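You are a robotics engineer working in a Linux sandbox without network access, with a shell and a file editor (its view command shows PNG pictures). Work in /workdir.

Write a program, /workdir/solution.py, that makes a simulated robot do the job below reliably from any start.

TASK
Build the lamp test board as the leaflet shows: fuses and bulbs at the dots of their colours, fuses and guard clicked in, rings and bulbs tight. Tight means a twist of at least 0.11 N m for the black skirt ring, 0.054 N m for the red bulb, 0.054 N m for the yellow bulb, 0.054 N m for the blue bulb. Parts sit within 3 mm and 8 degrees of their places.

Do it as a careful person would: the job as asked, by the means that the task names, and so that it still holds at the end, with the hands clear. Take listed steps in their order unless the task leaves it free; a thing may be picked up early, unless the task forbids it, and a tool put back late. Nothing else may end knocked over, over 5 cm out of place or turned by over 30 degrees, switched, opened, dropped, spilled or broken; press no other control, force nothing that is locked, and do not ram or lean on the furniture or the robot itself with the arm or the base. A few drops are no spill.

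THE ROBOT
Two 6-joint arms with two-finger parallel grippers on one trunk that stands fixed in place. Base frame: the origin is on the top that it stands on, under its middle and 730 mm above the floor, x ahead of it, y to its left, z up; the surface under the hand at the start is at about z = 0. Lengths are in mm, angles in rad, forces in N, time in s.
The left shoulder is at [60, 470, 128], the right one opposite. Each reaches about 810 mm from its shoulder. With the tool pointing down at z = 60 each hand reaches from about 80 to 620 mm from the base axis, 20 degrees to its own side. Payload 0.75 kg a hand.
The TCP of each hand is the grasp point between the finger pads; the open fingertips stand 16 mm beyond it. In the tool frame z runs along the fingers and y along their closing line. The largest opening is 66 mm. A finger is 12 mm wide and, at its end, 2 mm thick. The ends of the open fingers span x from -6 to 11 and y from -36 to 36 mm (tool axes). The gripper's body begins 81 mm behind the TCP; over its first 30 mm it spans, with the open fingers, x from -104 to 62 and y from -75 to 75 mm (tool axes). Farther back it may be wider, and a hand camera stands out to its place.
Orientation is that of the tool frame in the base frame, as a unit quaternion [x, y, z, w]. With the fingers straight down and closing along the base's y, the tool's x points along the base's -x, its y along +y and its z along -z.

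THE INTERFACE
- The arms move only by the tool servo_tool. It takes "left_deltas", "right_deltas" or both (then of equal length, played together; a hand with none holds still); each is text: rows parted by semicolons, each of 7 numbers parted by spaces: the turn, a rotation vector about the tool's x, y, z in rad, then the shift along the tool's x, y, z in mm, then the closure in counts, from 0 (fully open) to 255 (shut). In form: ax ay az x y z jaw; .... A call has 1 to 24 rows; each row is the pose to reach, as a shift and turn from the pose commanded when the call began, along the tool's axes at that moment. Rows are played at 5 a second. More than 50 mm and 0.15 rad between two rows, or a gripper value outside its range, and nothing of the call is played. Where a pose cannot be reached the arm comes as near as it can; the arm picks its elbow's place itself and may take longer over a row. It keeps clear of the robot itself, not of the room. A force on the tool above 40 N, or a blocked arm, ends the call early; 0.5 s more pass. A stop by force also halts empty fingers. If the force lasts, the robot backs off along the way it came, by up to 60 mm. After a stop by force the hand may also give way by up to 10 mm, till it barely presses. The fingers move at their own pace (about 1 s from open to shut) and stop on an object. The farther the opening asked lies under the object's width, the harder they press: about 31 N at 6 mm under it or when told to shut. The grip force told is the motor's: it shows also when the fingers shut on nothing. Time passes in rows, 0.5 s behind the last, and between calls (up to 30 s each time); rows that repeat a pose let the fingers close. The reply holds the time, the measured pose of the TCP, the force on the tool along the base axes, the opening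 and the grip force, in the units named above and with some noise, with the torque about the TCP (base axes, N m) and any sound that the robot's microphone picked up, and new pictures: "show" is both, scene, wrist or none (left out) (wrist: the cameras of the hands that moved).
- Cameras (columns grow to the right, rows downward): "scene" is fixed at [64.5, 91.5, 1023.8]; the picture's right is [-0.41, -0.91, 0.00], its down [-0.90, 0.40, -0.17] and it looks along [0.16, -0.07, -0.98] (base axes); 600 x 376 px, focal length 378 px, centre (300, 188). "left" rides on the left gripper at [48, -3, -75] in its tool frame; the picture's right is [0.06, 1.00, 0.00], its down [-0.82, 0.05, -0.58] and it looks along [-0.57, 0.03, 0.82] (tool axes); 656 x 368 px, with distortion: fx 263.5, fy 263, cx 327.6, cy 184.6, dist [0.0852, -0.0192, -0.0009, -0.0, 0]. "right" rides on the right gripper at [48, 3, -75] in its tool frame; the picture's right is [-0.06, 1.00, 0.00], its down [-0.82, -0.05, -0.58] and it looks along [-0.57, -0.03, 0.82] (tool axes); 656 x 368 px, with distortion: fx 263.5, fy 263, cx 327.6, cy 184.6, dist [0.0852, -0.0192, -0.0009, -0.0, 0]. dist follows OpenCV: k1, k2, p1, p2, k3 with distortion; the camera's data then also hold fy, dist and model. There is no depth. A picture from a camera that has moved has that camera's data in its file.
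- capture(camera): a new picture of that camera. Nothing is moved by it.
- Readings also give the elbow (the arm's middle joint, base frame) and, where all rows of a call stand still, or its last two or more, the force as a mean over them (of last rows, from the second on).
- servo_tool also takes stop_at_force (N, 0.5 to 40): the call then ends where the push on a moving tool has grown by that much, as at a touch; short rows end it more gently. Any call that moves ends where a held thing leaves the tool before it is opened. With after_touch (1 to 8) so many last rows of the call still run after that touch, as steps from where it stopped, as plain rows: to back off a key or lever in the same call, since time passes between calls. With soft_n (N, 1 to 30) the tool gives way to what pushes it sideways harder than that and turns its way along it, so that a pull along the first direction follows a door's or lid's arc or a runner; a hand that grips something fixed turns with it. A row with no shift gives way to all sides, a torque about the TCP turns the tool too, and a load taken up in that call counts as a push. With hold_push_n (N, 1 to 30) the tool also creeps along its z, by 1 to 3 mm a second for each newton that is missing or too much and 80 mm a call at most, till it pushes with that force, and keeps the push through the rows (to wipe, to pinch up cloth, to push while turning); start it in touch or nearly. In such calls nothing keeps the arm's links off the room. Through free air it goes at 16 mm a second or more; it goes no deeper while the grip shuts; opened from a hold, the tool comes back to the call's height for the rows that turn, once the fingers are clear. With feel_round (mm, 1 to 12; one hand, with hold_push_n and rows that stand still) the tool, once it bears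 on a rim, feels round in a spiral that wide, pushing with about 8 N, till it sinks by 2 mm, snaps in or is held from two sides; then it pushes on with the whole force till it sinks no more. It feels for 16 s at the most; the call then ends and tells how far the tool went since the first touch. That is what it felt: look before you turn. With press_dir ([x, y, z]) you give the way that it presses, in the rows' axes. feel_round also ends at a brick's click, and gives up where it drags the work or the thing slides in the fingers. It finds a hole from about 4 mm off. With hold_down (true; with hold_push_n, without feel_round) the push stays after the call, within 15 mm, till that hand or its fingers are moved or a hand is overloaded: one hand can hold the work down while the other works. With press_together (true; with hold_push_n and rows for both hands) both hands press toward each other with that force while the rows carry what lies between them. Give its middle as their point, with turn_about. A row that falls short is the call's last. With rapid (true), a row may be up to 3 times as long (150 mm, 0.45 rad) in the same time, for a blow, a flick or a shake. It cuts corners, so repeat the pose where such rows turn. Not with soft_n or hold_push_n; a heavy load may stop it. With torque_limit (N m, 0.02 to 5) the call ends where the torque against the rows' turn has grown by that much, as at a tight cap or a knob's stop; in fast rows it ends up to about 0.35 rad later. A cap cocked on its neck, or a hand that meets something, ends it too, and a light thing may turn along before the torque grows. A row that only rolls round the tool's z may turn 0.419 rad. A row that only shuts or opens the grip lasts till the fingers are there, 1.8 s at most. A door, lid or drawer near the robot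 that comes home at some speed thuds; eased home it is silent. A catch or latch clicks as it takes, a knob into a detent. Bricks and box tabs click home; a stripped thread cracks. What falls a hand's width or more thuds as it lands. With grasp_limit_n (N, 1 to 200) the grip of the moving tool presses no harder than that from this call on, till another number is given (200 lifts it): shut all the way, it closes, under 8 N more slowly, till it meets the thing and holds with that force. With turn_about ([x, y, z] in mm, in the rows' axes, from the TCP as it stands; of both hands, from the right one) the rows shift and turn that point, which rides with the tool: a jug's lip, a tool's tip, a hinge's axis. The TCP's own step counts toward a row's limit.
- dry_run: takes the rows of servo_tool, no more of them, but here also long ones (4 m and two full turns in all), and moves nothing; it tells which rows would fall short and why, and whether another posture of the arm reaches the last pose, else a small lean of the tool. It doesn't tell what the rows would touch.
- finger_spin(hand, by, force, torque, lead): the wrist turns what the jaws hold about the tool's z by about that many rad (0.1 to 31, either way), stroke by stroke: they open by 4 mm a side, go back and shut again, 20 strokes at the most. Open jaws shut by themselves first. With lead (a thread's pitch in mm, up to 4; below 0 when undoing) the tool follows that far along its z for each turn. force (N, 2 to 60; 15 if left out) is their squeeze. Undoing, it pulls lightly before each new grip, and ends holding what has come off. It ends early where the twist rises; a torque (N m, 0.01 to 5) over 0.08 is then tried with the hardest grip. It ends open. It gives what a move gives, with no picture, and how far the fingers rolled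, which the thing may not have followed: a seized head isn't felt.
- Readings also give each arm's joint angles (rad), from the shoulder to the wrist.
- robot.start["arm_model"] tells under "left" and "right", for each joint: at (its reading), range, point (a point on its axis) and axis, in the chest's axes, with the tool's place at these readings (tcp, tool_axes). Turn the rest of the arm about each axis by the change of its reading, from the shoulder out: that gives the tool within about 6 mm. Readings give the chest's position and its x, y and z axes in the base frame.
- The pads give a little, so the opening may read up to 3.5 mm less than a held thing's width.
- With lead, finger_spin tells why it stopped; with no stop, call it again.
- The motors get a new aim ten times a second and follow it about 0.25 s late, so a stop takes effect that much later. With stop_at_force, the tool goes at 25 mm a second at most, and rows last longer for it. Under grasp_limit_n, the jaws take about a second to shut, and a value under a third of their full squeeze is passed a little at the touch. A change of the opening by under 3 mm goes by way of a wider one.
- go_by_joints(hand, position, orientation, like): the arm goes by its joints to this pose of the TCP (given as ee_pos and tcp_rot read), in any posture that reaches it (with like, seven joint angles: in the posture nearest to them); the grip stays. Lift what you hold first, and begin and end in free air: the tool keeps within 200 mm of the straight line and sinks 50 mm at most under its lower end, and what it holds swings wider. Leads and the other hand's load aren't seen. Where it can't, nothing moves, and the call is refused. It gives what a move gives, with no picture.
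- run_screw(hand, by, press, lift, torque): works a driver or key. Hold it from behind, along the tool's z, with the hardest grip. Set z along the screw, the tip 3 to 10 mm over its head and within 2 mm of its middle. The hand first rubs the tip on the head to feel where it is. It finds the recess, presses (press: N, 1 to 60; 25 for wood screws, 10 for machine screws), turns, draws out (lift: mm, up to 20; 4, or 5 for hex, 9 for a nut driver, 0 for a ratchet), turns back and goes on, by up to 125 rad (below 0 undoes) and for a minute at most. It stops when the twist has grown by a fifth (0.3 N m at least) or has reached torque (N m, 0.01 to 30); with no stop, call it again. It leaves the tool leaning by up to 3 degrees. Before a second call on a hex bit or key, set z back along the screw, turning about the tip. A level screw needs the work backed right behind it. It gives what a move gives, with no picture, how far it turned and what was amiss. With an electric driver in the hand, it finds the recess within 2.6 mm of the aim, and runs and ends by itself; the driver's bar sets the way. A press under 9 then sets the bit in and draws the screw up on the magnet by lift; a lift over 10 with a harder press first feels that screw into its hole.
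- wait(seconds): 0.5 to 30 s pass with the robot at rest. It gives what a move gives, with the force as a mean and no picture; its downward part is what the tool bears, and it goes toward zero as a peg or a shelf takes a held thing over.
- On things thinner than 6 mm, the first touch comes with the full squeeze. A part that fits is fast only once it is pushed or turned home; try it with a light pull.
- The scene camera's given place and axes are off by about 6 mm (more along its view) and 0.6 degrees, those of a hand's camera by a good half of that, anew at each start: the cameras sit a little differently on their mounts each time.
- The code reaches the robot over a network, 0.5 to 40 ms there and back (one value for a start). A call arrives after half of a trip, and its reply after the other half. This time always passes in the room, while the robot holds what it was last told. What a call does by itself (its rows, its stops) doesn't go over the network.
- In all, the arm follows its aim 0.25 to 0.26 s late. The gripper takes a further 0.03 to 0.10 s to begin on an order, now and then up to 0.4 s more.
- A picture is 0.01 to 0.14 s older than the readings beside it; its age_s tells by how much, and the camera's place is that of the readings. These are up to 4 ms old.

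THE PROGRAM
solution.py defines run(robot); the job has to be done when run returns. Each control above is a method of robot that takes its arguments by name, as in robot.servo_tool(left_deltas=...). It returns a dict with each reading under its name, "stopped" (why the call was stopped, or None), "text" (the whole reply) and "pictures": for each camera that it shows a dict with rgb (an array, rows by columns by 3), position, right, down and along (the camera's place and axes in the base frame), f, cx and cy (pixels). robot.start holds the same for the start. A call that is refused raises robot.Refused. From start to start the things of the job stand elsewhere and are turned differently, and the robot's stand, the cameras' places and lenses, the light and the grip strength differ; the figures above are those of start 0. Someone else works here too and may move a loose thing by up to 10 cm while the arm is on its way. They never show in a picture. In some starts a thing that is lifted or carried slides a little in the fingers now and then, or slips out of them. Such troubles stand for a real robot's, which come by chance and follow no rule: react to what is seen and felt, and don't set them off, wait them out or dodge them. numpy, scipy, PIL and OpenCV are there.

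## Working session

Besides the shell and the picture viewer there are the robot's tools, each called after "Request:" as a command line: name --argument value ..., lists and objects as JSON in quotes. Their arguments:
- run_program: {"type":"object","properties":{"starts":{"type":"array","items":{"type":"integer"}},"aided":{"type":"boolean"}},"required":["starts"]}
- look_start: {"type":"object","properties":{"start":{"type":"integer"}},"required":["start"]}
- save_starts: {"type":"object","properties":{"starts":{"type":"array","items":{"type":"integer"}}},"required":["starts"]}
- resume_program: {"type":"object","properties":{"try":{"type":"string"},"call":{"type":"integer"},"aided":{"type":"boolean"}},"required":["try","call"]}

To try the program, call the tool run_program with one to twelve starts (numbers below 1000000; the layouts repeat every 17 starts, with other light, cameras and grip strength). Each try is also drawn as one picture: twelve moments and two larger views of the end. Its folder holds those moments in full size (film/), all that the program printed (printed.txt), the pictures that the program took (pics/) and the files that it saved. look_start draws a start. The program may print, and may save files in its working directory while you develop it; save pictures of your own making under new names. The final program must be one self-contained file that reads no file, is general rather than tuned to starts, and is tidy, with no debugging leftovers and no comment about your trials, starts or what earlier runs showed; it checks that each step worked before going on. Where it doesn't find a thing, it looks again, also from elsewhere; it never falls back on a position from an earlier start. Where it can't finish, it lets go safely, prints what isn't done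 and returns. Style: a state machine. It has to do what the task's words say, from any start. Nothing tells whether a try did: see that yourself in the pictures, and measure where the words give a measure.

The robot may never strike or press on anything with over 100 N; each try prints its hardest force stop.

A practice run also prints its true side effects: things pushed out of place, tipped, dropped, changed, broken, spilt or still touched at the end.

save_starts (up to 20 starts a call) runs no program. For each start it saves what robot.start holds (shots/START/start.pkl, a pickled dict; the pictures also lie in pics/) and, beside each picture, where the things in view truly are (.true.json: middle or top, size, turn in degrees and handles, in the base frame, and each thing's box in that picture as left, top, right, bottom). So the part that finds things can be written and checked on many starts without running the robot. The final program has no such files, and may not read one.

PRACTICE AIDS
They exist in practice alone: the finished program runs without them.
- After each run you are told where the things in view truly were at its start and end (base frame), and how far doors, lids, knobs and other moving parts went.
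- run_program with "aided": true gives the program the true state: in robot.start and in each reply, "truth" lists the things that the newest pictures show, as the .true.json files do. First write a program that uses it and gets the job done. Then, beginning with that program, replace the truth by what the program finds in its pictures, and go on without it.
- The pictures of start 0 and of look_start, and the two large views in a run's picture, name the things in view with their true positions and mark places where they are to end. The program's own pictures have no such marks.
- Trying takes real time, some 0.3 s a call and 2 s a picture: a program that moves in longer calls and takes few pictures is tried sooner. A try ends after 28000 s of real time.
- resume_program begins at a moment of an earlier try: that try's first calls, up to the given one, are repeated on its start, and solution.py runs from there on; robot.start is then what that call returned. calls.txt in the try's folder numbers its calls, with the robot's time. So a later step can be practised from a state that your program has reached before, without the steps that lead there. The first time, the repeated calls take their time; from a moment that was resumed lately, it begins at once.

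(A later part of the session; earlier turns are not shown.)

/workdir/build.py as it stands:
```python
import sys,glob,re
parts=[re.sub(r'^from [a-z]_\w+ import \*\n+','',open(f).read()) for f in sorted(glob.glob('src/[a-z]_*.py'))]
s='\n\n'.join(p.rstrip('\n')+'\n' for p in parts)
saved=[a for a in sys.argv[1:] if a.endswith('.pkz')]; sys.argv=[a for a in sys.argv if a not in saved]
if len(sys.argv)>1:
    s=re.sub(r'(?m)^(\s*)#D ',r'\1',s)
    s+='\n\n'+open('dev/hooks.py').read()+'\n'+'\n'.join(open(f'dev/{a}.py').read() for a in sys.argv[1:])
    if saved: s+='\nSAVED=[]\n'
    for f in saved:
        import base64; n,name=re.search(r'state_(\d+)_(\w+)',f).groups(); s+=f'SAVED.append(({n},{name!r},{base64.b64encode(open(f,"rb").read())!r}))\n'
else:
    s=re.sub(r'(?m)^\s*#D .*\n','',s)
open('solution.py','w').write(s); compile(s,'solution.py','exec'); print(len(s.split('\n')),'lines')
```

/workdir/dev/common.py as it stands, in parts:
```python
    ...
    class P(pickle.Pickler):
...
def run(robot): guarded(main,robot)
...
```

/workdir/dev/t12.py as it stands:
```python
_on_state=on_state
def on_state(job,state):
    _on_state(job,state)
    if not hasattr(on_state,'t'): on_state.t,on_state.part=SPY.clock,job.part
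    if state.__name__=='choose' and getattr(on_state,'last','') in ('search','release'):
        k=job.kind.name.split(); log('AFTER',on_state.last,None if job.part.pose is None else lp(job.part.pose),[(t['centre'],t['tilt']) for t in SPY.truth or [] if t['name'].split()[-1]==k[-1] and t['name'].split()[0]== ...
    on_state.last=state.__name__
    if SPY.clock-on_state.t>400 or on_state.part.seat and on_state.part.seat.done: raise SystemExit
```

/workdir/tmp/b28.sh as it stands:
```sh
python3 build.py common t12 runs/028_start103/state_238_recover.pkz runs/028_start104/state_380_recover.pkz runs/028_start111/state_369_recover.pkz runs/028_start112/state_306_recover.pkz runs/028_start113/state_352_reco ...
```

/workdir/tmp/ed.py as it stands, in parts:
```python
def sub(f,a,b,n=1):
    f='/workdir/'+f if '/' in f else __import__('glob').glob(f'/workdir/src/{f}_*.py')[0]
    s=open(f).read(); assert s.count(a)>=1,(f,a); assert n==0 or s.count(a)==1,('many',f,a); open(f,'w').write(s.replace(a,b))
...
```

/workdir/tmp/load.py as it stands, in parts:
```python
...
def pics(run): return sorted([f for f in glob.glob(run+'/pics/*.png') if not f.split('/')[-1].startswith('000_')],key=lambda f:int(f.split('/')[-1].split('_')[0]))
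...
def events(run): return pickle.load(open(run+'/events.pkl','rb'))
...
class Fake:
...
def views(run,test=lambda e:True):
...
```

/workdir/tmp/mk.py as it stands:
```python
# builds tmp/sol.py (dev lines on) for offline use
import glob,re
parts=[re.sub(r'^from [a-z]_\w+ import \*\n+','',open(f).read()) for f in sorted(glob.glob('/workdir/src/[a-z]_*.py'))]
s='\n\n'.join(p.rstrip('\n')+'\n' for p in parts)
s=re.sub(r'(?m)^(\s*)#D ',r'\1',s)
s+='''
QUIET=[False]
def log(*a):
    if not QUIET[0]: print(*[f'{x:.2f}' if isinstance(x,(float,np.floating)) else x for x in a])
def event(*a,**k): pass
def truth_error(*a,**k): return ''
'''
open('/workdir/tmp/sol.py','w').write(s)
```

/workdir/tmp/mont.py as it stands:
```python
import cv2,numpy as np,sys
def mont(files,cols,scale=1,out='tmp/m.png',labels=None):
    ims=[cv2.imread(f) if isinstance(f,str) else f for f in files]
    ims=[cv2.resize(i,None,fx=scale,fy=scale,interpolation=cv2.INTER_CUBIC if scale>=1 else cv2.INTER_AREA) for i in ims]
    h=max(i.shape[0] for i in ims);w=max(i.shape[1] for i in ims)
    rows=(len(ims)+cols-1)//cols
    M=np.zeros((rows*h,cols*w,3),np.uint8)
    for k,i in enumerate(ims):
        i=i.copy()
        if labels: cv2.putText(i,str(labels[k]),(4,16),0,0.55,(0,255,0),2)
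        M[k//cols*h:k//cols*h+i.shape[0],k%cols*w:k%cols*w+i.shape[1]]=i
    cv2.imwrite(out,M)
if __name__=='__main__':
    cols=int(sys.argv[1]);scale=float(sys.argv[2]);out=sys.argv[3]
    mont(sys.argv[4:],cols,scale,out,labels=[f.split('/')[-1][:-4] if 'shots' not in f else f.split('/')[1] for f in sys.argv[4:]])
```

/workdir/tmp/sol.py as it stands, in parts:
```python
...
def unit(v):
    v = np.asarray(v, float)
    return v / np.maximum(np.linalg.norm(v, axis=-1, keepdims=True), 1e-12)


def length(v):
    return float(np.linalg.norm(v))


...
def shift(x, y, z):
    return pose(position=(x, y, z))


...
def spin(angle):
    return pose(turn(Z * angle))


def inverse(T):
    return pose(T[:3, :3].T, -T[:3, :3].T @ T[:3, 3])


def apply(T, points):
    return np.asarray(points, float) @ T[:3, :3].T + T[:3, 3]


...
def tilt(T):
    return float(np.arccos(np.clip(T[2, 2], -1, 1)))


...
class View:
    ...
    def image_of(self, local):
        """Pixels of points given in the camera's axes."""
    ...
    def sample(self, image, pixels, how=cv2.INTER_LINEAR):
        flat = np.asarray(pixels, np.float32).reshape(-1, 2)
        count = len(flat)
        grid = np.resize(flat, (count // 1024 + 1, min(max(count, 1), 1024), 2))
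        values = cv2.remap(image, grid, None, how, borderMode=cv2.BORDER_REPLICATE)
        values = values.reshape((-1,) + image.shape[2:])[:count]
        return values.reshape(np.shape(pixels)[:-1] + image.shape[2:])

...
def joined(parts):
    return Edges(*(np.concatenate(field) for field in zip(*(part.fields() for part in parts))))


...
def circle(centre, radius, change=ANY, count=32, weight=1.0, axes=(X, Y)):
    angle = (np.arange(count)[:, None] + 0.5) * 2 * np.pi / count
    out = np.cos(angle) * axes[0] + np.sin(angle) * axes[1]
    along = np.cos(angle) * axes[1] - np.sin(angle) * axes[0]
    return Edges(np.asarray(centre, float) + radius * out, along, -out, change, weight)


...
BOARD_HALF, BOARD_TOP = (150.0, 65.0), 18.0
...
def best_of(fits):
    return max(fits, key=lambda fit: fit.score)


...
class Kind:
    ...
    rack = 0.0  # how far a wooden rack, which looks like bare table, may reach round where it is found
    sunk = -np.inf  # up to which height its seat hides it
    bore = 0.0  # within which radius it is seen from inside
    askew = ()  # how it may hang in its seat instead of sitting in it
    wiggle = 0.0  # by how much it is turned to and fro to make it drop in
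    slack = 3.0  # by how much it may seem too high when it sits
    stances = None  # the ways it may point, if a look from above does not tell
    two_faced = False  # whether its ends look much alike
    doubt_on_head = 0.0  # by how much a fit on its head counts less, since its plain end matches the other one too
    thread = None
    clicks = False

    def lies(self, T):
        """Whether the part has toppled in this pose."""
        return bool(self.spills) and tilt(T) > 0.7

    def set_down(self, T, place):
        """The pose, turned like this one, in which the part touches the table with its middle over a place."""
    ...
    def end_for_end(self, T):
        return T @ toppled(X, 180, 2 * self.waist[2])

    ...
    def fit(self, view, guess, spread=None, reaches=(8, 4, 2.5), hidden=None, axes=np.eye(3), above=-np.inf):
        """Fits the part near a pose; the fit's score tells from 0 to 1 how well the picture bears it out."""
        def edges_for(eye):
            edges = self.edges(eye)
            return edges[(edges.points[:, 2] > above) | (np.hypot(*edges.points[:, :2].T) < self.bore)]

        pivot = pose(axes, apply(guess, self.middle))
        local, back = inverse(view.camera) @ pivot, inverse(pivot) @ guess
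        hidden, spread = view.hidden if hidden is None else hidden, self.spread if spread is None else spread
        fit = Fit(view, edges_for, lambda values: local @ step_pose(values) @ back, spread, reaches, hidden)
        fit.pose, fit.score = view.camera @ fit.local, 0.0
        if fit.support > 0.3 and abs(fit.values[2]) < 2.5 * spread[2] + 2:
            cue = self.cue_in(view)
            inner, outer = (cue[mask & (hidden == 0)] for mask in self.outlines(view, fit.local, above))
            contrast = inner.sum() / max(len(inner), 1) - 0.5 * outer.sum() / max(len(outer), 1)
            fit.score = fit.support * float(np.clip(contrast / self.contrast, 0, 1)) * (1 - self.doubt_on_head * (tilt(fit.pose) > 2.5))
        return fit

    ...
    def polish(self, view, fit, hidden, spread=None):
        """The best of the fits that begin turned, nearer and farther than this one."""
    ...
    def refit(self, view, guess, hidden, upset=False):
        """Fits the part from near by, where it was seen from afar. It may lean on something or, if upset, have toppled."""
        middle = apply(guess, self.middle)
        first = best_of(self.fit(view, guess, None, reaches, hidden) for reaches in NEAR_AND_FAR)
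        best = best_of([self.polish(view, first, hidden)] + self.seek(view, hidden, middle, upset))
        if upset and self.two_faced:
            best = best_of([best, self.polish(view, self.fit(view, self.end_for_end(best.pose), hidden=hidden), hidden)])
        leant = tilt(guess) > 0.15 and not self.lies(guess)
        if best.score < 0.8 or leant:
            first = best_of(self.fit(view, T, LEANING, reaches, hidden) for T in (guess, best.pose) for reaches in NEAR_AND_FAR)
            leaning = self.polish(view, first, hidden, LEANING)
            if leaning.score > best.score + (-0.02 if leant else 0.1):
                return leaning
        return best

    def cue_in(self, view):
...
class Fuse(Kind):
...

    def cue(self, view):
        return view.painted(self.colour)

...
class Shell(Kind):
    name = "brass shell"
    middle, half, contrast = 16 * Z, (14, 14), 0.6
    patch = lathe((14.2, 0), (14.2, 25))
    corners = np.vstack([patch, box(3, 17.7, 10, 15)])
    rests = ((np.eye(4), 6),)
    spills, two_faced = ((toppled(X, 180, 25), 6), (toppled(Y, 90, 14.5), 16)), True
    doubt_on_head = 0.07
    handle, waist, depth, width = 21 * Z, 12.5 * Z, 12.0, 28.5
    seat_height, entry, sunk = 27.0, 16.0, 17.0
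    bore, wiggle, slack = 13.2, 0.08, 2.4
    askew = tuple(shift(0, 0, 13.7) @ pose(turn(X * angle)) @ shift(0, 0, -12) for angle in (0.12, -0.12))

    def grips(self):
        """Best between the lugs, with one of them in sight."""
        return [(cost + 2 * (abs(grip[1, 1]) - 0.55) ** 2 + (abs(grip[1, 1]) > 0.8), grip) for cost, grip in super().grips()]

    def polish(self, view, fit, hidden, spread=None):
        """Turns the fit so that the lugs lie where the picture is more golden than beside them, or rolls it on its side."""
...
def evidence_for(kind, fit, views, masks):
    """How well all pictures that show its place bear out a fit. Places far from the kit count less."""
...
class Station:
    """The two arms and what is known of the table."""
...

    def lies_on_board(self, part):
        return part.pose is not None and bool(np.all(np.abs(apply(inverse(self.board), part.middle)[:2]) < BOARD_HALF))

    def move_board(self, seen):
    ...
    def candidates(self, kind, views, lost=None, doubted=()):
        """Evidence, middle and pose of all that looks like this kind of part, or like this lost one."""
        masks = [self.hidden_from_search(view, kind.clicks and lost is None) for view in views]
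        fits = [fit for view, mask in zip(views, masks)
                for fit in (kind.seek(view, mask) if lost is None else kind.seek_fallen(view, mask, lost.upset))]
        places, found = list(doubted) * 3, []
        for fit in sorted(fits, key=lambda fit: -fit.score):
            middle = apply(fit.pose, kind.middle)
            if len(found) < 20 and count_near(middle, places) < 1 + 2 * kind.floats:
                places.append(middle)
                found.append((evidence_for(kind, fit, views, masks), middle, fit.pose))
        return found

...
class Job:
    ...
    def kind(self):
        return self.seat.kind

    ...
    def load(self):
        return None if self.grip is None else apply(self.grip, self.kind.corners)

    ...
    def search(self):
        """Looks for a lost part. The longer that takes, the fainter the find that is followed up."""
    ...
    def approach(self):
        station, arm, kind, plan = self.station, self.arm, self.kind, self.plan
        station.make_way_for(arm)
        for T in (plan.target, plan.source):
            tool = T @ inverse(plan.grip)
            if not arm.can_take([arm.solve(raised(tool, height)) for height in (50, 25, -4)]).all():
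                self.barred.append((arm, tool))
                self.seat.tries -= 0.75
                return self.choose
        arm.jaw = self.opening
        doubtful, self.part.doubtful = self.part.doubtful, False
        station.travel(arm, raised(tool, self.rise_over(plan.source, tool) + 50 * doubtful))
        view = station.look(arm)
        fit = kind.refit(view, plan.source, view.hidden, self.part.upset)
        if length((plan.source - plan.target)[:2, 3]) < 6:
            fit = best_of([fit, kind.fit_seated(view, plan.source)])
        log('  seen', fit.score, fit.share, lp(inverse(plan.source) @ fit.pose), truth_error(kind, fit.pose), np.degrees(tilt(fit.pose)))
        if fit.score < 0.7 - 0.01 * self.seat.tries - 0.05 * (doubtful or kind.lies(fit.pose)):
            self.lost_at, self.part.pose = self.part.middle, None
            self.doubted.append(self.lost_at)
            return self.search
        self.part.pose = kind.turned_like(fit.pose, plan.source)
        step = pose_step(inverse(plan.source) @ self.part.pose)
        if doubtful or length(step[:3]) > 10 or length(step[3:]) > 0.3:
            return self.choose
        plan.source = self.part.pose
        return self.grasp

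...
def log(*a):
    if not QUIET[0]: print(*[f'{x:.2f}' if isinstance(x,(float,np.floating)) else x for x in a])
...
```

```bash
cd /workdir && cat tmp/show.py; cat tmp/load.py; cat tmp/tp.py; rm -f tmp/a.png; python3 tmp/show.py 032_start112:10:469,-293,15:45 032_start112:2:469,-293,15:45
```

```text
# show.py run:pic[:x,y,z[:r]] ...  -> tmp/a.png  (crop round a point; default: 30 mm below the tool)
from load import *
import os
if os.path.exists('tmp/a.png'): os.remove('tmp/a.png')
ims=[]
for a in sys.argv[1:]:
    f=a.split(':'); v=next(views('runs/'+f[0],lambda e:e['pic']==int(f[1])))
    p=np.array(f[2].split(','),float) if len(f)>2 and ',' in f[2] else apply(v.e['tool'],(0,0,float(f[2]) if len(f)>2 and f[2] else 40))
    ims.append(crop(v,p,float(f[3]) if len(f)>3 else 50,330))
while len(ims)%3 and len(ims)>3: ims.append(ims[0]*0)
cv2.imwrite('tmp/a.png',np.vstack([np.hstack(ims[i:i+3]) for i in range(0,len(ims),3)]))
import sys,pickle,glob,json; sys.path[:0]=['tmp','src']
import cv2,numpy as np
from mont import mont
np.set_printoptions(precision=2,suppress=True,linewidth=200)
def pics(run): return sorted([f for f in glob.glob(run+'/pics/*.png') if not f.split('/')[-1].startswith('000_')],key=lambda f:int(f.split('/')[-1].split('_')[0]))
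def picture(f):
    d=json.load(open(f[:-4]+'.json')); d['rgb']=cv2.imread(f)[:,:,::-1].copy(); return d
def events(run): return pickle.load(open(run+'/events.pkl','rb'))
import mk
from sol import *
import sol
class Fake:
    def __init__(s,run,E=None):
        E=E or events(run); s.start=dict(E[0]['start']); s.start['pictures']={n:picture(f'{run}/pics/000_{n}.png') for n in('left','right','scene')}
def draw(v,fits,sc=2,im=None,col=(0,255,0)):
    if im is None: im=cv2.resize(v.rgb[:,:,::-1],None,fx=sc,fy=sc,interpolation=cv2.INTER_CUBIC)
    for f in fits:
        P=apply(f.local,f.match.edges.points) if hasattr(f,'local') else f
        for u in (v.image_of(P)+0.5)*sc-0.5: cv2.circle(im,tuple(np.round(u).astype(int)),(sc>2)+(sc>6)*2,col,-1)
    return im
def outline(v,im,sc=2,mask=None):
    cs,_=cv2.findContours(cv2.resize(v.hidden if mask is None else mask,None,fx=sc,fy=sc,interpolation=0),cv2.RETR_LIST,1); cv2.drawContours(im,cs,-1,(255,255,0),1); return im
def views(run,test=lambda e:True):
    P=pics(run);E=events(run); cal=[e for e in E if e['kind']=='calibrated']; rb=Fake(run,E); arms={n:Arm(rb,n) for n in('left','right')}
    for a,o,m in zip(arms.values(),cal[0]['offsets'],cal[0]['mounts']): a.offsets,a.mount=o,m
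    G=cal[0].get('gains')
    if G is None:
        W=pickle.load(open('/workdir/tmp/wb.pkl','rb')); G={}
        for n in arms:
            g=BOARD_COLOUR/W[run.split('/')[-1],n][1] if (run.split('/')[-1],n) in W else np.ones((1,3)); G[n]=np.median(g/g[:,1:2],0)*np.median(g[:,1])**.7
    for e in E:
        if e['kind']=='view' and test(e):
            v=View(picture(P[e['pic']-1]),e['q'],G[e['arm']]); a=arms[e['arm']]; v.camera=a.camera_at(v.q); hide_fingers(v,a.mount,e['width']); v.e=e; v.arm=a; v.run=run; v.board=cal[0]['board']; yield v
def crop(v,p,r,size=300,im=None,sc=1,flip=True):
    c=v.project(np.array(p,float)); h=r*263/length(p-v.camera[:3,3]); k=size/(2*h)
    M=np.array([[k/sc,0,size/2-k*(c[0]+.5-.5/sc)],[0,k/sc,size/2-k*(c[1]+.5-.5/sc)]]); o=cv2.warpAffine(v.rgb[:,:,::-1] if im is None else im,M,(size,size),flags=cv2.INTER_CUBIC)
    return o[::-1,::-1].copy() if flip else o
def kinds(): return [Fuse(c) for c in COLOURS]+[Guard(),Foot(),Shell(),Ring()]+[Bulb(c) for c in COLOURS]
def same(k,t): return t['name'].split()[-1]==k.name.split()[-1] and t['name'].split()[0]==k.name.split()[0]
def tmid(t):
    c=np.array(t['centre'])
    if t['name'].endswith('bulb'): c=c+14*Z if t['tilt']<30 else c+14*level(np.radians(t['yaw']+90))
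    return c
def alltruth(E,upto=10**9):
    T=[]
    for e in E:
        if e['n']>upto: break
        for t in e.get('truth') or []:
            if not any(u['name']==t['name'] and length(np.subtract(u['centre'],t['centre']))<10 for u in T): T.append(t)
    return T
def lp(T): return np.r_[T[:3,3],np.degrees(turn_vector(T[:3,:3]))].round(1)
# offline test of seek_fallen on toppled parts
from load import *
import time,collections
K={k.name.split()[-1]:k for k in kinds()}
D=pickle.load(open('tmp/top.pkl','rb')); D=[d for d in D if sys.argv[1] in d[2] and d[3][2]<60 and 120<d[6]<330]
for run in sorted({d[0] for d in D}):
    mine=[d for d in D if d[0]==run]; seen=set(); sel=[]
    for d in mine:
        key=(tuple((d[3]/20).round()),round(d[6]/12))
        if key not in seen: seen.add(key); sel.append(d)
    for v in views(run,lambda e:e['pic'] in [d[1] for d in sel]):
        for d in sel:
            if d[1]!=v.e['pic']: continue
            k=K[d[2].split()[-1]]; t0=time.time()
            others=[np.array(t['centre'])+box(22,22,-14,14) for t in v.e['truth'] if t['name'].split()[-1] in('foot','shell','ring','bulb') and length(t['centre']-d[3])>30]
            fits=k.seek_fallen(v,v.hidden_with(others),True); f=best_of(fits) if fits else None
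            c=lambda f:apply(f.pose,(k.corners.max(0)+k.corners.min(0))/2)-d[3]
            print(run[9:],d[1],f'{d[6]:.0f}mm true tilt {d[5]} yaw {d[4]:.0f} ->',f and f'{f.score:.2f} tilt {np.degrees(tilt(f.pose)):.0f} axis {np.degrees(heading(f.pose[:3,2])):.0f} err {c(f).round()}',f'{time.time()-t0:.0f}s',flush=True)Traceback (most recent call last):
  File "/workdir/tmp/show.py", line 7, in <module>
    f=a.split(':'); v=next(views('runs/'+f[0],lambda e:e['pic']==int(f[1])))
                      ~~~~^^^^^^^^^^^^^^^^^^^^^^^^^^^^^^^^^^^^^^^^^^^^^^^^^^
  File "/workdir/tmp/load.py", line 24, in views
    P=pics(run);E=events(run); cal=[e for e in E if e['kind']=='calibrated']; rb=Fake(run,E); arms={n:Arm(rb,n) for n in('left','right')}
                                                                                 ~~~~^^^^^^^
  File "/workdir/tmp/load.py", line 14, in __init__
    E=E or events(run); s.start=dict(E[0]['start']); s.start['pictures']={n:picture(f'{run}/pics/000_{n}.png') for n in('left','right','scene')}
                                ~~~~^^^^^^^^^^^^^^^
TypeError: 'NoneType' object is not iterable
```

View /workdir/tmp/a.png

```text
The path /workdir/tmp/a.png does not exist. Please provide a valid path.
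```

```bash
cd /workdir && ls runs/032_start112/pics | grep png | head -8; ls runs/032_start112/pics | grep -c png; python3 - <<'EOF'
s=open('tmp/load.py').read()
s=s.replace("""P=pics(run);E=events(run); cal=[e for e in E if e['kind']=='calibrated']; rb=Fake(run,E);""",
"""P=pics(run);E=events(run); par=run if E[0]['start'] else next(r for r in sorted(glob.glob(run[:run.rindex('/')]+'/0*_'+run.split('_')[-1]))[::-1] if r<run and glob.glob(r+'/events.pkl') and events(r)[0]['start'])
    cal=[e for e in events(par) if e['kind']=='calibrated']; rb=Fake(par); P=P[len(P)-E[-1]['pic']:] if par!=run else P;""")
open('tmp/load.py','w').write(s)
EOF
python3 tmp/show.py 032_start112:10:469,-293,15:45 032_start112:2:469,-293,15:45
```

```text
349_right.png
351_right.png
357_right.png
364_right.png
379_right.png
385_left.png
394_left.png
403_left.png
37
```

View /workdir/tmp/a.png

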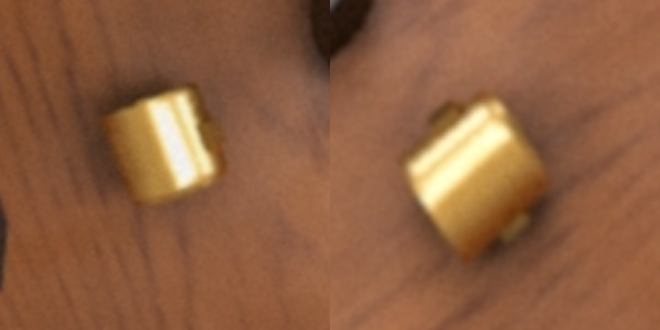

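```bash
cd /workdir/tmp && cat ed.py && cat > e63.py <<'EOF'
from ed import *
sub('j',"0.05 * (doubtful or kind.lies(fit.pose)):","max(0.05 * doubtful, 0.12 * kind.lies(fit.pose)):")
sub('h',"""    def lies_on_board(self, part):
        return part.pose is not None and bool(np.all(np.abs(apply(inverse(self.board), part.middle)[:2]) < BOARD_HALF))
""","""    def over_board(self, place):
        return bool(np.all(np.abs(apply(inverse(self.board), place)[:2]) < BOARD_HALF))

    def lies_on_board(self, part):
        return part.pose is not None and self.over_board(part.middle)
""")
sub('h',"""                found.append((evidence_for(kind, fit, views, masks), middle, fit.pose))
""","""                aloft = not kind.floats and not self.over_board(middle) and apply(fit.pose, kind.corners)[:, 2].min() > 10
                found.append((evidence_for(kind, fit, views, masks) - 0.08 * aloft, middle, fit.pose))
""")
EOF
python3 e63.py; cd ..; sed -i 's/if SPY.clock-on_state.t>400/if SPY.clock-on_state.t>330/' dev/t12.py; cat >> dev/t12.py <<'EOF'
_lob=Station.lies_on_board
Station.lies_on_board=lambda s,p:p is on_state.part or _lob(s,p)
EOF
sh tmp/b28.sh
```

```text
def sub(f,a,b,n=1):
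    f='/workdir/'+f if '/' in f else __import__('glob').glob(f'/workdir/src/{f}_*.py')[0]
    s=open(f).read(); assert s.count(a)>=1,(f,a); assert n==0 or s.count(a)==1,('many',f,a); open(f,'w').write(s.replace(a,b))
def between(f,a,b,new):
    f='/workdir/'+f if '/' in f else __import__('glob').glob(f'/workdir/src/{f}_*.py')[0]
    s=open(f).read(); i=s.index(a); j=s.index(b,i+1) if b else len(s); open(f,'w').write(s[:i]+new+s[j:])
2622 lines
```

Request:
resume_program --try "028_start112" --call 306 --aided true

```text
start 112: the program ran to its end; ended at 595 s after 74 calls; force stops 0; side effects: none; picture: runs/033_start112/film.png
truly, at the start (base frame, mm): wooden lamp base middle [289.0, -15.0, 17.0], turned -90.0 degrees; cream holder foot middle [432.0, 267.0, 12.0], turned 18.0 degrees; brass lamp shell middle [170.0, -99.0, 13.0], turned -125.0 degrees; cream holder foot middle [315.0, 196.0, 12.0], turned -44.0 degrees; brass lamp shell middle [470.0, -261.0, 13.0], turned 56.0 degrees; cream holder foot middle [252.0, 315.0, 12.0], turned -117.0 degrees; brass lamp shell middle [489.0, 104.0, 13.0], turned 116.0 degrees; black skirt ring middle [88.0, -211.0, 14.0], turned -116.0 degrees; red bulb middle [421.0, 65.0, 41.0], turned -92.0 degrees; red fuse middle [416.0, -201.0, 14.0], turned -92.0 degrees; black skirt ring middle [288.0, -279.0, 14.0], turned -62.0 degrees; yellow bulb middle [419.0, 5.0, 41.0], turned -92.0 degrees; yellow fuse middle [419.0, -102.0, 14.0], turned -92.0 degrees; black skirt ring middle [395.0, -301.0, 14.0], turned 0.0 degrees; blue bulb middle [423.0, 125.0, 41.0], turned -92.0 degrees; blue fuse middle [417.0, -151.0, 14.0], turned -92.0 degrees
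truly, at the end (base frame, mm): wooden lamp base middle [289.0, -16.0, 17.0], turned -90.0 degrees; cream holder foot middle [313.0, -16.0, 31.0], turned -90.0 degrees; brass lamp shell middle [170.0, -99.0, 13.0], turned -125.0 degrees; cream holder foot middle [313.0, -110.0, 31.0], turned -89.0 degrees; brass lamp shell middle [313.0, -110.0, 40.0], turned -90.0 degrees; cream holder foot middle [313.0, 79.0, 31.0], turned -90.0 degrees; brass lamp shell middle [489.0, 104.0, 13.0], turned 116.0 degrees; black skirt ring middle [88.0, -211.0, 14.0], turned -116.0 degrees; red bulb middle [421.0, 65.0, 41.0], turned -92.0 degrees; red fuse middle [247.0, 34.0, 31.0], turned -90.0 degrees; yellow bulb middle [419.0, 5.0, 41.0], turned -92.0 degrees; yellow fuse middle [247.0, -15.0, 31.0], turned -90.0 degrees; black skirt ring middle [395.0, -301.0, 14.0], turned 0.0 degrees; blue bulb middle [423.0, 125.0, 41.0], turned -92.0 degrees; blue fuse middle [247.0, -65.0, 31.0], turned -90.0 degrees; clear fuse guard middle [247.0, -16.0, 30.0], turned -90.0 degrees
cut off
```

Request:
resume_program --try "028_start111" --call 369 --aided true

```text
start 111: the program ran to its end; ended at 642 s after 67 calls; force stops 0; side effects: none; picture: runs/034_start111/film.png
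truly, at the start (base frame, mm): wooden lamp base middle [305.0, 70.0, 17.0], turned -90.0 degrees; cream holder foot middle [221.0, 380.0, 12.0], turned 25.0 degrees; brass lamp shell middle [175.0, 60.0, 13.0], turned 115.0 degrees; cream holder foot middle [184.0, 168.0, 12.0], turned -158.0 degrees; brass lamp shell middle [157.0, -30.0, 13.0], turned -53.0 degrees; cream holder foot middle [311.0, 344.0, 12.0], turned 86.0 degrees; brass lamp shell middle [124.0, -93.0, 13.0], turned 40.0 degrees; black skirt ring middle [259.0, -175.0, 14.0], turned -65.0 degrees; red bulb middle [479.0, 166.0, 41.0], turned -88.0 degrees; red fuse middle [417.0, -69.0, 14.0], turned -92.0 degrees; black skirt ring middle [335.0, -153.0, 14.0], turned -73.0 degrees; yellow bulb middle [481.0, 106.0, 41.0], turned -88.0 degrees; yellow fuse middle [398.0, 38.0, 5.0], turned 101.0 degrees; black skirt ring middle [401.0, -144.0, 14.0], turned -93.0 degrees; blue bulb middle [378.0, 404.0, 37.0], turned 93.0 degrees; blue fuse middle [418.0, -19.0, 14.0], turned -92.0 degrees
truly, at the end (base frame, mm): wooden lamp base middle [305.0, 70.0, 17.0], turned -90.0 degrees; cream holder foot middle [329.0, 164.0, 31.0], turned 90.0 degrees; brass lamp shell middle [329.0, 164.0, 40.0], turned 92.0 degrees; cream holder foot middle [330.0, -26.0, 31.0], turned -90.0 degrees; brass lamp shell middle [157.0, -30.0, 13.0], turned -53.0 degrees; cream holder foot middle [329.0, 70.0, 31.0], turned 90.0 degrees; brass lamp shell middle [124.0, -93.0, 13.0], turned 40.0 degrees; black skirt ring middle [259.0, -175.0, 14.0], turned -65.0 degrees; red bulb middle [480.0, 166.0, 41.0], turned -88.0 degrees; red fuse middle [263.0, 119.0, 32.0], turned -90.0 degrees; black skirt ring middle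 [335.0, -153.0, 14.0], turned -73.0 degrees; yellow bulb middle [481.0, 106.0, 41.0], turned -88.0 degrees; yellow fuse middle [263.0, 69.0, 31.0], turned -90.0 degrees; black skirt ring middle [401.0, -144.0, 14.0], turned -93.0 degrees; blue bulb middle [378.0, 404.0, 37.0], turned 93.0 degrees; blue fuse middle [263.0, 20.0, 31.0], turned -90.0 degrees
cut off
```

Request:
resume_program --try "028_start106" --call 441 --aided true

```text
start 106: the program ran to its end; ended at 799 s after 119 calls; force stops 0; side effects: none; picture: runs/035_start106/film.png
truly, at the start (base frame, mm): wooden lamp base middle [305.0, 70.0, 17.0], turned -90.0 degrees; cream holder foot middle [482.0, 329.0, 12.0], turned -69.0 degrees; brass lamp shell middle [134.0, 5.0, 13.0], turned -162.0 degrees; cream holder foot middle [500.0, 115.0, 12.0], turned -88.0 degrees; brass lamp shell middle [188.0, -173.0, 13.0], turned 120.0 degrees; cream holder foot middle [353.0, 267.0, 12.0], turned -76.0 degrees; brass lamp shell middle [189.0, -24.0, 13.0], turned 165.0 degrees; black skirt ring middle [63.0, -92.0, 14.0], turned -94.0 degrees; red bulb middle [436.0, 167.0, 41.0], turned -92.0 degrees; red fuse middle [402.0, -59.0, 14.0], turned -92.0 degrees; black skirt ring middle [330.0, -156.0, 14.0], turned 6.0 degrees; yellow bulb middle [434.0, 107.0, 41.0], turned -92.0 degrees; yellow fuse middle [404.0, 41.0, 14.0], turned -92.0 degrees; black skirt ring middle [413.0, -172.0, 14.0], turned -100.0 degrees; blue bulb middle [438.0, 227.0, 41.0], turned -92.0 degrees; blue fuse middle [403.0, -9.0, 14.0], turned -92.0 degrees
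truly, at the end (base frame, mm): wooden lamp base middle [305.0, 69.0, 17.0], turned -90.0 degrees; cream holder foot middle [328.0, 164.0, 31.0], turned -91.0 degrees; brass lamp shell middle [328.0, 165.0, 40.0], turned -89.0 degrees; cream holder foot middle [329.0, -26.0, 31.0], turned -90.0 degrees; brass lamp shell middle [329.0, -26.0, 40.0], turned 89.0 degrees; cream holder foot middle [329.0, 69.0, 31.0], turned -90.0 degrees; brass lamp shell middle [329.0, 68.0, 40.0], turned -89.0 degrees; black skirt ring middle [63.0, -92.0, 14.0], turned -94.0 degrees; red bulb middle [436.0, 167.0, 41.0], turned -92.0 degrees; red fuse middle [263.0, 119.0, 32.0], turned -90.0 degrees; black skirt ring middle [330.0, -156.0, 14.0], turned 6.0 degrees; yellow bulb middle [434.0, 107.0, 41.0], turned -92.0 degrees; yellow fuse middle [263.0, 68.0, 31.0], turned -90.0 degrees; black skirt ring middle [328.0, 164.0, 43.0], turned 45.0 degrees; blue bulb middle [438.0, 227.0, 41.0], turned -92.0 degrees; blue fuse middle [263.0, 19.0, 31.0], turned -90.0 degrees
cut off
```

```bash
cd /workdir && cat > tmp/rl.sh <<'EOF'
for r in "$@"; do echo == $r; grep -E 'found|stock|AFTER|seen|closed|TROUBLE|RESULT|TIGHT|  >' runs/$r/log.txt | sed 's/np.float64//g; s/array//g; s/ F \[.*//; s/   base.*//; s/  */ /g' | cut -c1-190; done
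EOF
sh tmp/rl.sh 033_start112 034_start111 035_start106
```

```text
== 033_start112
[311 p1 444s] found [((0.58), ([ 419., -123., 33.])), ((0.6), ([601., -86., 14.])), ((0.6), ([ 465., -300., 14.]))]
[313 p2 457s] found [((0.6), ([601., -86., 14.])), ((0.6), ([ 465., -300., 14.])), ((0.67), ([ 468., -296., 14.]))]
[316 p3 474s] found [((0.67), ([ 468., -296., 14.])), ((0.71), ([ 467., -293., 14.])), ((0.73), ([ 420., -215., 15.]))]
[316 p3 474s] stock brass shell 0.73 (none at [ 404. -214. 15.]) 90.15
[316 p3 474s] AFTER search [ 403.9 -213.9 14.7 28.1 86.4 22.2] [([170.0, -99.0, 13.0], 0), ([469.0, -293.0, 15.0], 90), ([489.0, 104.0, 13.0], 0)]
[322 p4 490s] seen 0.41 0.85 [ 4.7 0. 24.2 167.8 -51.6 5.7] (none at [ 428. -213. 11.]) 94.58
[325 p5 498s] found [((0.64), ([609., -98., 14.]))]
[327 p6 512s] found [((0.56), ([ 413., -159., 14.])), ((0.59), ([ 426., -109., 15.])), ((0.64), ([609., -98., 14.]))]
[330 p7 528s] found [((0.59), ([ 426., -109., 15.])), ((0.64), ([609., -98., 14.])), ((0.7), ([ 467., -293., 14.]))]
[330 p7 528s] stock brass shell 0.70 (-2,-3,-1;0) 90.51
[330 p7 528s] AFTER search [ 466.2 -308.6 14. -41.1 100.2 97.6] [([170.0, -99.0, 13.0], 0), ([469.0, -293.0, 15.0], 90), ([489.0, 104.0, 13.0], 0)]
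[335 p8 542s] seen 0.68 1.00 [ 0.8 -0.1 24.8 -179. 0.3 -1.4] (-3,-3,-2;-1) 89.46
[340 p8 548s] closed [ 0.15 0.73 -0.59] w 27.90 32.80
[351 p9 564s] AFTER release [ 248. -216. 0. -0. 0. 70.6] [([170.0, -99.0, 13.0], 0), ([251.0, -215.0, 13.0], 180), ([489.0, 104.0, 13.0], 0)]
[355 p10 567s] seen 0.80 1.00 [ 0.9 1.1 0.3 -0.1 -0. -0.5] (-2,-2,-0;-2) 0.09
[359 p10 571s] closed [ 0.58 1.04 -1.02] w 28.10 32.60
[380 p12 595s] RESULT brass shell at the blue dot 0.61 [-0.46 -0.24 0.43] [-0.97 -0.34 -0.01]
== 034_start111
[374 p1 541s] found [((0.65), ([248., -69., 10.])), ((0.67), ([192., 35., 15.]))]
[376 p2 553s] found [((0.65), ([248., -69., 10.])), ((0.67), ([192., 35., 15.])), ((0.71), ([192., 35., 14.]))]
[376 p2 553s] stock brass shell 0.71 (-4,-2,-1;-0) 90.46
[376 p2 553s] AFTER search [ 207.5 33. 14.3 101.9 -49.3 -107.2] [([199.0, 37.0, 15.0], 90), ([157.0, -30.0, 13.0], 0), ([124.0, -93.0, 13.0], 0)]
[382 p3 567s] seen 0.80 0.92 [ 0.6 -1.1 24.3 159.6 -81.2 1.3] (-3,-2,-2;3) 90.58
[386 p3 573s] closed [ 0.32 -1.69 -1.73] w 33.90 30.10
[398 p4 589s] AFTER release [ 328. 264. 0. 0. 0. -175.5] [([387.0, 228.0, 13.0], 0), ([157.0, -30.0, 13.0], 0), ([124.0, -93.0, 13.0], 0)]
[402 p5 594s] seen 0.00 1.00 [ 2.5 -1.3 0. 0. -0. 2.2] (none at [325. 265. 0.]) 0.03
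[404 p6 598s] found [((0.68), ([463., 134., 14.])), ((0.76), ([385., 225., 16.]))]
[404 p6 598s] stock brass shell 0.76 (-2,-3,-0;0) 0.42
[404 p6 598s] AFTER search [385.1 225.1 0.2 -0.4 0.4 139.1] [([387.0, 228.0, 13.0], 0), ([157.0, -30.0, 13.0], 0), ([124.0, -93.0, 13.0], 0)]
[408 p7 609s] seen 0.89 1.00 [-0.4 -0.8 0.8 -0.1 0.2 0.4] (-3,-3,0;1) 0.34
[412 p7 614s] closed [-0.42 0.52 -0.95] w 27.90 30.10
[436 p9 642s] RESULT brass shell at the red dot 0.96 [0.51 0.48 0.63] [-0.27 0.03 0. ]
== 035_start106
[446 p1 632s] found [((0.73), ([ 425., -185., 12.]))]
[446 p1 632s] stock black ring 0.73 (-1,-4,0;0) 179.86
[446 p1 632s] AFTER search [ 425.2 -185.5 27.5 179.9 -0.1 -0. ] [([63.0, -92.0, 14.0], 0), ([330.0, -156.0, 14.0], 0), ([426.0, -181.0, 14.0], 180)]
[450 p2 640s] seen 0.77 1.00 [ 0.6 0.3 -1.6 0.1 -0.1 -6.5] (-0,-5,2;0) 179.88
[455 p2 647s] closed [ 0.79 -1.22 0.5 ] w 42.00 22.70
[466 p3 665s] AFTER release [ 187.8 16.6 21.8 -57.4 -99. -110.5] [([63.0, -92.0, 14.0], 0), ([330.0, -156.0, 14.0], 0), ([187.0, 24.0, 22.0], 94)]
[473 p4 679s] seen 0.68 1.00 [ 1.7 0.6 -7.2 -0.4 -0.4 0. ] (2,-1,1;0) 90.00
[478 p4 685s] closed [-0.52 0.53 -0.82] w 42.00 22.70
[494 p5 704s] AFTER release [ 192. 160. 0. -0. -0. -150.2] [([63.0, -92.0, 14.0], 0), ([330.0, -156.0, 14.0], 0), ([187.0, 161.0, 14.0], 0)]
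[498 p6 709s] seen 0.92 1.00 [-0.8 -2.8 -0.2 -0.3 0.4 47.2] (2,-2,-1;0) 0.51
[504 p6 717s] closed [ 0.09 -0.73 -0.81] w 42.80 22.50
[521 p9 736s] RESULT black ring at the red dot 0.79 [-0.74 -0.79 -0.57] [-0.57 -0.24 0.01]
[551 p10 790s] > servo_tool stopped in row 16 (left hand): the torque grew by the amount asked; the commanded pose is now the measured one
[553 p10 792s] > servo_tool stopped in row 4 (left hand): the torque grew by the amount asked; the commanded pose is now the measured one
[560 p11 799s] TIGHT black ring at the red dot 1280 0.78 [-0.49 -0.27 -0.8 ]
```

```bash
cd /workdir && python3 tmp/show.py 033_start112:10:249,-217,13:30 034_start111:7:385,225,13:30 033_start112:8:466,-296,15:30 034_start111:3:196,35,15:30 033_start112:3:467,-293,15:30 033_start112:9::30
```

```text
(no output)
```

View /workdir/tmp/a.png

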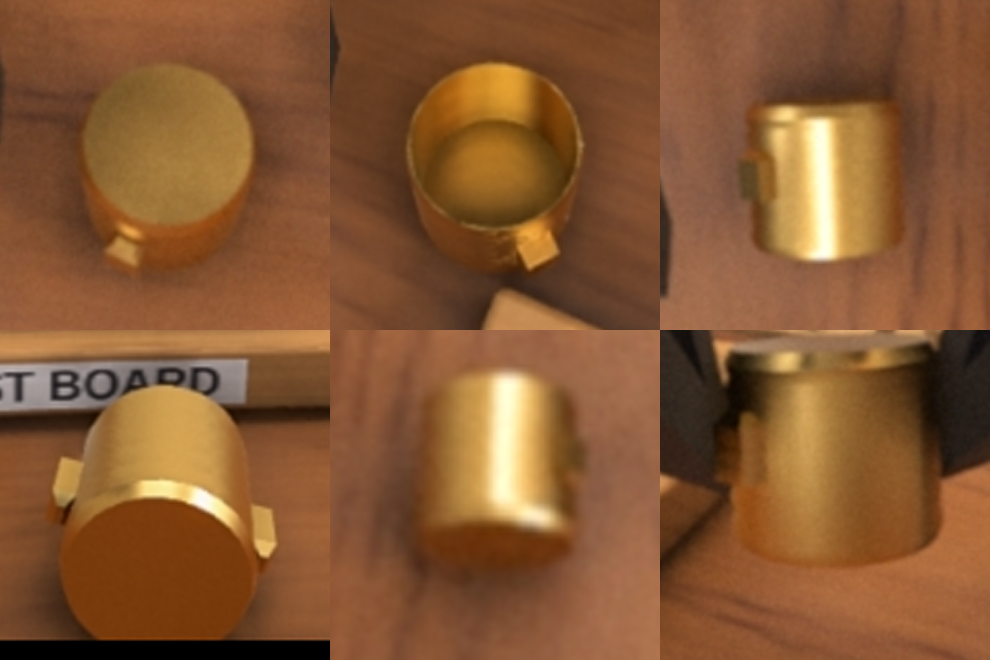

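```bash
cd /workdir && cat > tmp/pn.py <<'EOF'
from load import *
import re
k=Shell()
def plain(v,fit):
    eye=inverse(fit.local)[:3,3]; end=25*(eye[2]>12.5)
    disc=joined([circle(end*Z,r,count=int(4*r)) for r in (3,6,8.5,10.5)]).points
    x=v.sample(cv2.blur(v.rgb[...,1].astype(np.float32),(3,3)),v.image_of(apply(fit.local,disc))); return x.std()/x.mean()
for run in sorted(glob.glob('runs/02[45]*'))+['runs/033_start112','runs/034_start111']:
    L=open(run+'/log.txt').read().split('\n'); ps=[]; cur=''
    for l in L:
        if 'PLAN' in l: cur=l
        if ' seen ' in l and 'shell' in cur: ps.append(int(re.search(r' p(\d+)',l)[1]))
    out=''
    for v in views(run,lambda e:e['pic'] in ps[:3]):
        ts=[t for t in v.e['truth'] if 'shell' in t['name']]
        if not ts: continue
        t=min(ts,key=lambda t:length(t['centre']-v.e['tool'][:3,3]))
        if 45<t['tilt']<135: continue
        f=k.refit(v,shift(*t['centre'][:2],0)@spin(np.radians(t['yaw'])),v.hidden); out+=f" {f.score:.2f}/{plain(v,f):.3f}"+('HEAD' if t['tilt']>90 else '')
    print(run[5:],out,flush=True)
EOF
timeout 550 python3 tmp/pn.py
```

```text
024_start68  0.85/0.240 0.92/0.333 0.90/0.456
024_start69  0.89/0.230 0.90/0.267 0.90/0.289
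024_start70  0.90/0.346 0.89/0.333 0.91/0.359
024_start71  0.92/0.471 0.58/0.289 0.79/0.330
024_start72  0.82/0.441 0.77/0.317 0.90/0.342
024_start73  0.91/0.426 0.87/0.365 0.92/0.513
024_start74  0.86/0.363 0.89/0.366 0.00/0.040
024_start76  0.84/0.366 0.91/0.318 0.82/0.397
024_start77  0.88/0.324 0.88/0.414 0.95/0.550
024_start80  0.69/0.190 0.92/0.172 0.93/0.360
024_start82  0.82/0.458 0.91/0.296 0.88/0.239
025_start102  0.91/0.223 0.89/0.322 0.85/0.417
025_start39  0.88/0.483 0.89/0.334 0.90/0.488
025_start65  0.92/0.413 0.88/0.281 0.86/0.295
025_start75  0.91/0.297 0.82/0.271 0.78/0.184
025_start78  0.90/0.290 0.81/0.281 0.74/0.290
025_start79  0.85/0.510 0.68/0.270 0.74/0.322
025_start81  0.81/0.422 0.73/0.313 0.84/0.279
025_start83  0.88/0.545 0.90/0.405 0.89/0.219
025_start84  0.90/0.377 0.88/0.244 0.90/0.260
025_start85 
025_start97  0.80/0.227 0.92/0.354 0.84/0.215
033_start112  0.81/0.099HEAD
034_start111  0.88/0.311 0.88/0.292
```

```bash
cd /workdir && sed -i 's/return x.std()\/x.mean()/A=np.c_[disc[:,:2],np.ones(len(x))]; return (x-A@np.linalg.lstsq(A,x,rcond=None)[0]).std()\/x.mean()/; s/(3,6,8.5,10.5)/(3,6,8,10)/' tmp/pn.py && timeout 550 python3 tmp/pn.py | tr '\n' ' '
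```

```text
024_start68  0.85/0.186 0.92/0.252 0.90/0.397 024_start69  0.89/0.154 0.90/0.237 0.90/0.278 024_start70  0.90/0.302 0.89/0.290 0.91/0.312 024_start71  0.92/0.361 0.58/0.262 0.79/0.306 024_start72  0.82/0.344 0.77/0.286 0.90/0.308 024_start73  0.91/0.327 0.87/0.312 0.92/0.377 024_start74  0.86/0.301 0.89/0.212 0.00/0.028 024_start76  0.84/0.273 0.91/0.293 0.82/0.234 024_start77  0.88/0.263 0.88/0.317 0.95/0.420 024_start80  0.69/0.154 0.92/0.164 0.93/0.213 024_start82  0.82/0.334 0.91/0.252 0.88/0.192 025_start102  0.91/0.189 0.89/0.240 0.85/0.354 025_start39  0.88/0.411 0.89/0.299 0.90/0.329 025_start65  0.92/0.302 0.88/0.253 0.86/0.248 025_start75  0.91/0.258 0.82/0.233 0.78/0.137 025_start78  0.90/0.255 0.81/0.251 0.74/0.228 025_start79  0.85/0.425 0.68/0.194 0.74/0.299 025_start81  0.81/0.370 0.73/0.297 0.84/0.233 025_start83  0.88/0.385 0.90/0.301 0.89/0.195 025_start84  0.90/0.348 0.88/0.216 0.90/0.224 025_start85  025_start97  0.80/0.192 0.92/0.239 0.84/0.182 033_start112  0.81/0.027HEAD 034_start111  0.88/0.167 0.88/0.256 
```

```bash
cd /workdir/tmp && cat > e64.py <<'EOF'
from ed import *
sub('g',"""    doubt_on_head = 0.0  # by how much a fit on its head counts less, since its plain end matches the other one too
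""","")
sub('g',"    doubt_on_head = 0.07\n","")
sub('g'," * (1 - self.doubt_on_head * (tilt(fit.pose) > 2.5))","")
sub('g',"""        if upset and self.two_faced:
            best = best_of([best, self.polish(view, self.fit(view, self.end_for_end(best.pose), hidden=hidden), hidden)])
""","")
sub('g',"""                return leaning
        return best
""","""                best = leaning
        return self.tell_ends(view, best, hidden) if upset and self.two_faced else best

    def tell_ends(self, view, fit, hidden):
        \"\"\"The fit, or the same one end for end if the picture bears that out better.\"\"\"
        return best_of([fit, self.polish(view, self.fit(view, self.end_for_end(fit.pose), hidden=hidden), hidden)])
""")
sub('g',"""    def cue(self, view):
        golden =""","""    def tell_ends(self, view, fit, hidden):
        \"\"\"The closed end is evenly shaded, and the mouth is not.\"\"\"
        slant = unit(inverse(fit.local)[:3, 3] - self.waist)[2]
        disc = joined([circle(25 * (slant > 0) * Z, radius, count=4 * radius) for radius in (3, 6, 8, 10)]).points
        shades = view.sample(cv2.blur(view.rgb[..., 1].astype(np.float32), (3, 3)), view.image_of(apply(fit.local, disc)))
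        slopes = np.c_[disc[:, :2], np.ones(len(disc))]
        even = np.std(shades - slopes @ np.linalg.lstsq(slopes, shades, rcond=None)[0]) < 0.07 * shades.mean()
        if abs(slant) > 0.35 and even == (slant > 0):
            fit.pose = self.end_for_end(fit.pose)
        return fit

    def cue(self, view):
        golden =""")
EOF
python3 e64.py; cd ..; for r in 028_start110 028_start104; do echo == $r; grep -E 'DROP|stock|AFTER S|PLAN|seen|TROUBLE|  >|tight' runs/$r/log.txt | sed 's/np.float64//g; s/array//g; s/ F \[.*//; s/   base.*//; s/  */ /g' | grep -B7 -A1 'force' | cut -c1-210 | head -24; done
```

```text
== 028_start110
[279 p64 459s] seen 0.52 0.72 [-2.6 5.6 5.6 0.1 -0. 0.3] (none at [ 464. -189. 35.])
[315 p80 554s] stock clear guard 0.50 (none at [ 339. -186. 19.])
[334 p89 605s] AFTER SEARCH None []
[337 p90 612s] stock clear guard 0.49 (none at [684. 388. 19.])
[339 p91 619s] stock clear guard 0.61 (none at [707. 271. 1.])
[339 p91 619s] AFTER SEARCH [707.3 270.9 1.5 -19.3 -27.6 90.8] []
[339 p91 619s] PLAN guard 2.39 left True [707.3 270.9 1.5 27.2 -19. -84.6] [ 214.4 -129.5 18.5 -0. -0. -90.4] [ -35.5 0. 27.8 -0. -171.4 -0. ]
[342 p91 625s] > servo_tool stops so far: 1, the hardest at 40 N | stopped in row 17 (left hand): the force on the tool passed its limit at 40 N (the readings are from after the stop); the commanded pose is now
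[342 p91 625s] TROUBLE the left arm stopped: stopped in row 17 (left hand): the force on the tool passed its limit at 40 N (the readings are from after the stop); the commanded pose is now the measured one
[343 p91 626s] > servo_tool stops so far: 1, the hardest at 40 N
[343 p91 626s] PLAN guard 2.39 left True [707.3 270.9 1.5 27.2 -19. -84.6] [ 214.4 -129.5 18.5 -0. -0. -90.4] [ -35.5 0. 27.8 -0. -171.4 -0. ]
[346 p91 627s] > go_by_joints stops so far: 1, the hardest at 40 N
[347 p91 629s] > servo_tool stops so far: 2, the hardest at 57 N | stopped in row 4 (left hand): the force on the tool passed its limit at 57 N (the readings are from after the stop); the commanded pose is now 
[347 p91 629s] TROUBLE the left arm stopped: stopped in row 4 (left hand): the force on the tool passed its limit at 57 N (the readings are from after the stop); the commanded pose is now the measured one
[348 p91 630s] > servo_tool stops so far: 2, the hardest at 57 N
== 028_start104
[616 p149 1097s] stock brass shell 0.68 (none at [ 548. -113. -3.])
[616 p149 1097s] AFTER SEARCH [ 547.5 -113.4 -3.2 -15.3 -8.8 86.4] [([56.0, -177.0, 15.0], 90), ([184.0, -138.0, 40.0], 0), ([189.0, -42.0, 40.0], 0)]
[616 p149 1097s] PLAN brass shell at the red dot 362.37 right True [ 547.5 -113.4 -3.2 9. -15.5 -92.3] [188.4 52.6 27. -0. -0. -93.4] [ 11.1 0. 30.9 113. -113. -25.9]
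[618 p149 1097s] tight way -19.77 -21.77 [ 535.59 -110.69 112.74]
[620 p150 1103s] seen 0.69 0.41 [-4.5 13.1 -2.2 3. 2.9 79.3] (none at [ 561. -110. -2.])
[620 p150 1103s] PLAN brass shell at the red dot 529.47 right True [ 561. -109.6 -2.1 1.2 -16. -13. ] [188.4 52.6 27. 0. 0. 86.6] [ 11.1 0. 30.9 -0. -154.2 -0. ]
[622 p150 1103s] tight way -54.51 -56.51 [ 548.78 -108.46 63.87]
[623 p150 1105s] > servo_tool stops so far: 1, the hardest at 44 N | stopped in row 4 (right hand): the force on the tool passed its limit at 44 N (the readings are from after the stop); the commanded pose is n
[623 p150 1105s] TROUBLE the right arm stopped: stopped in row 4 (right hand): the force on the tool passed its limit at 44 N (the readings are from after the stop); the commanded pose is now the measured one
[624 p150 1107s] > servo_tool stops so far: 1, the hardest at 44 N
```

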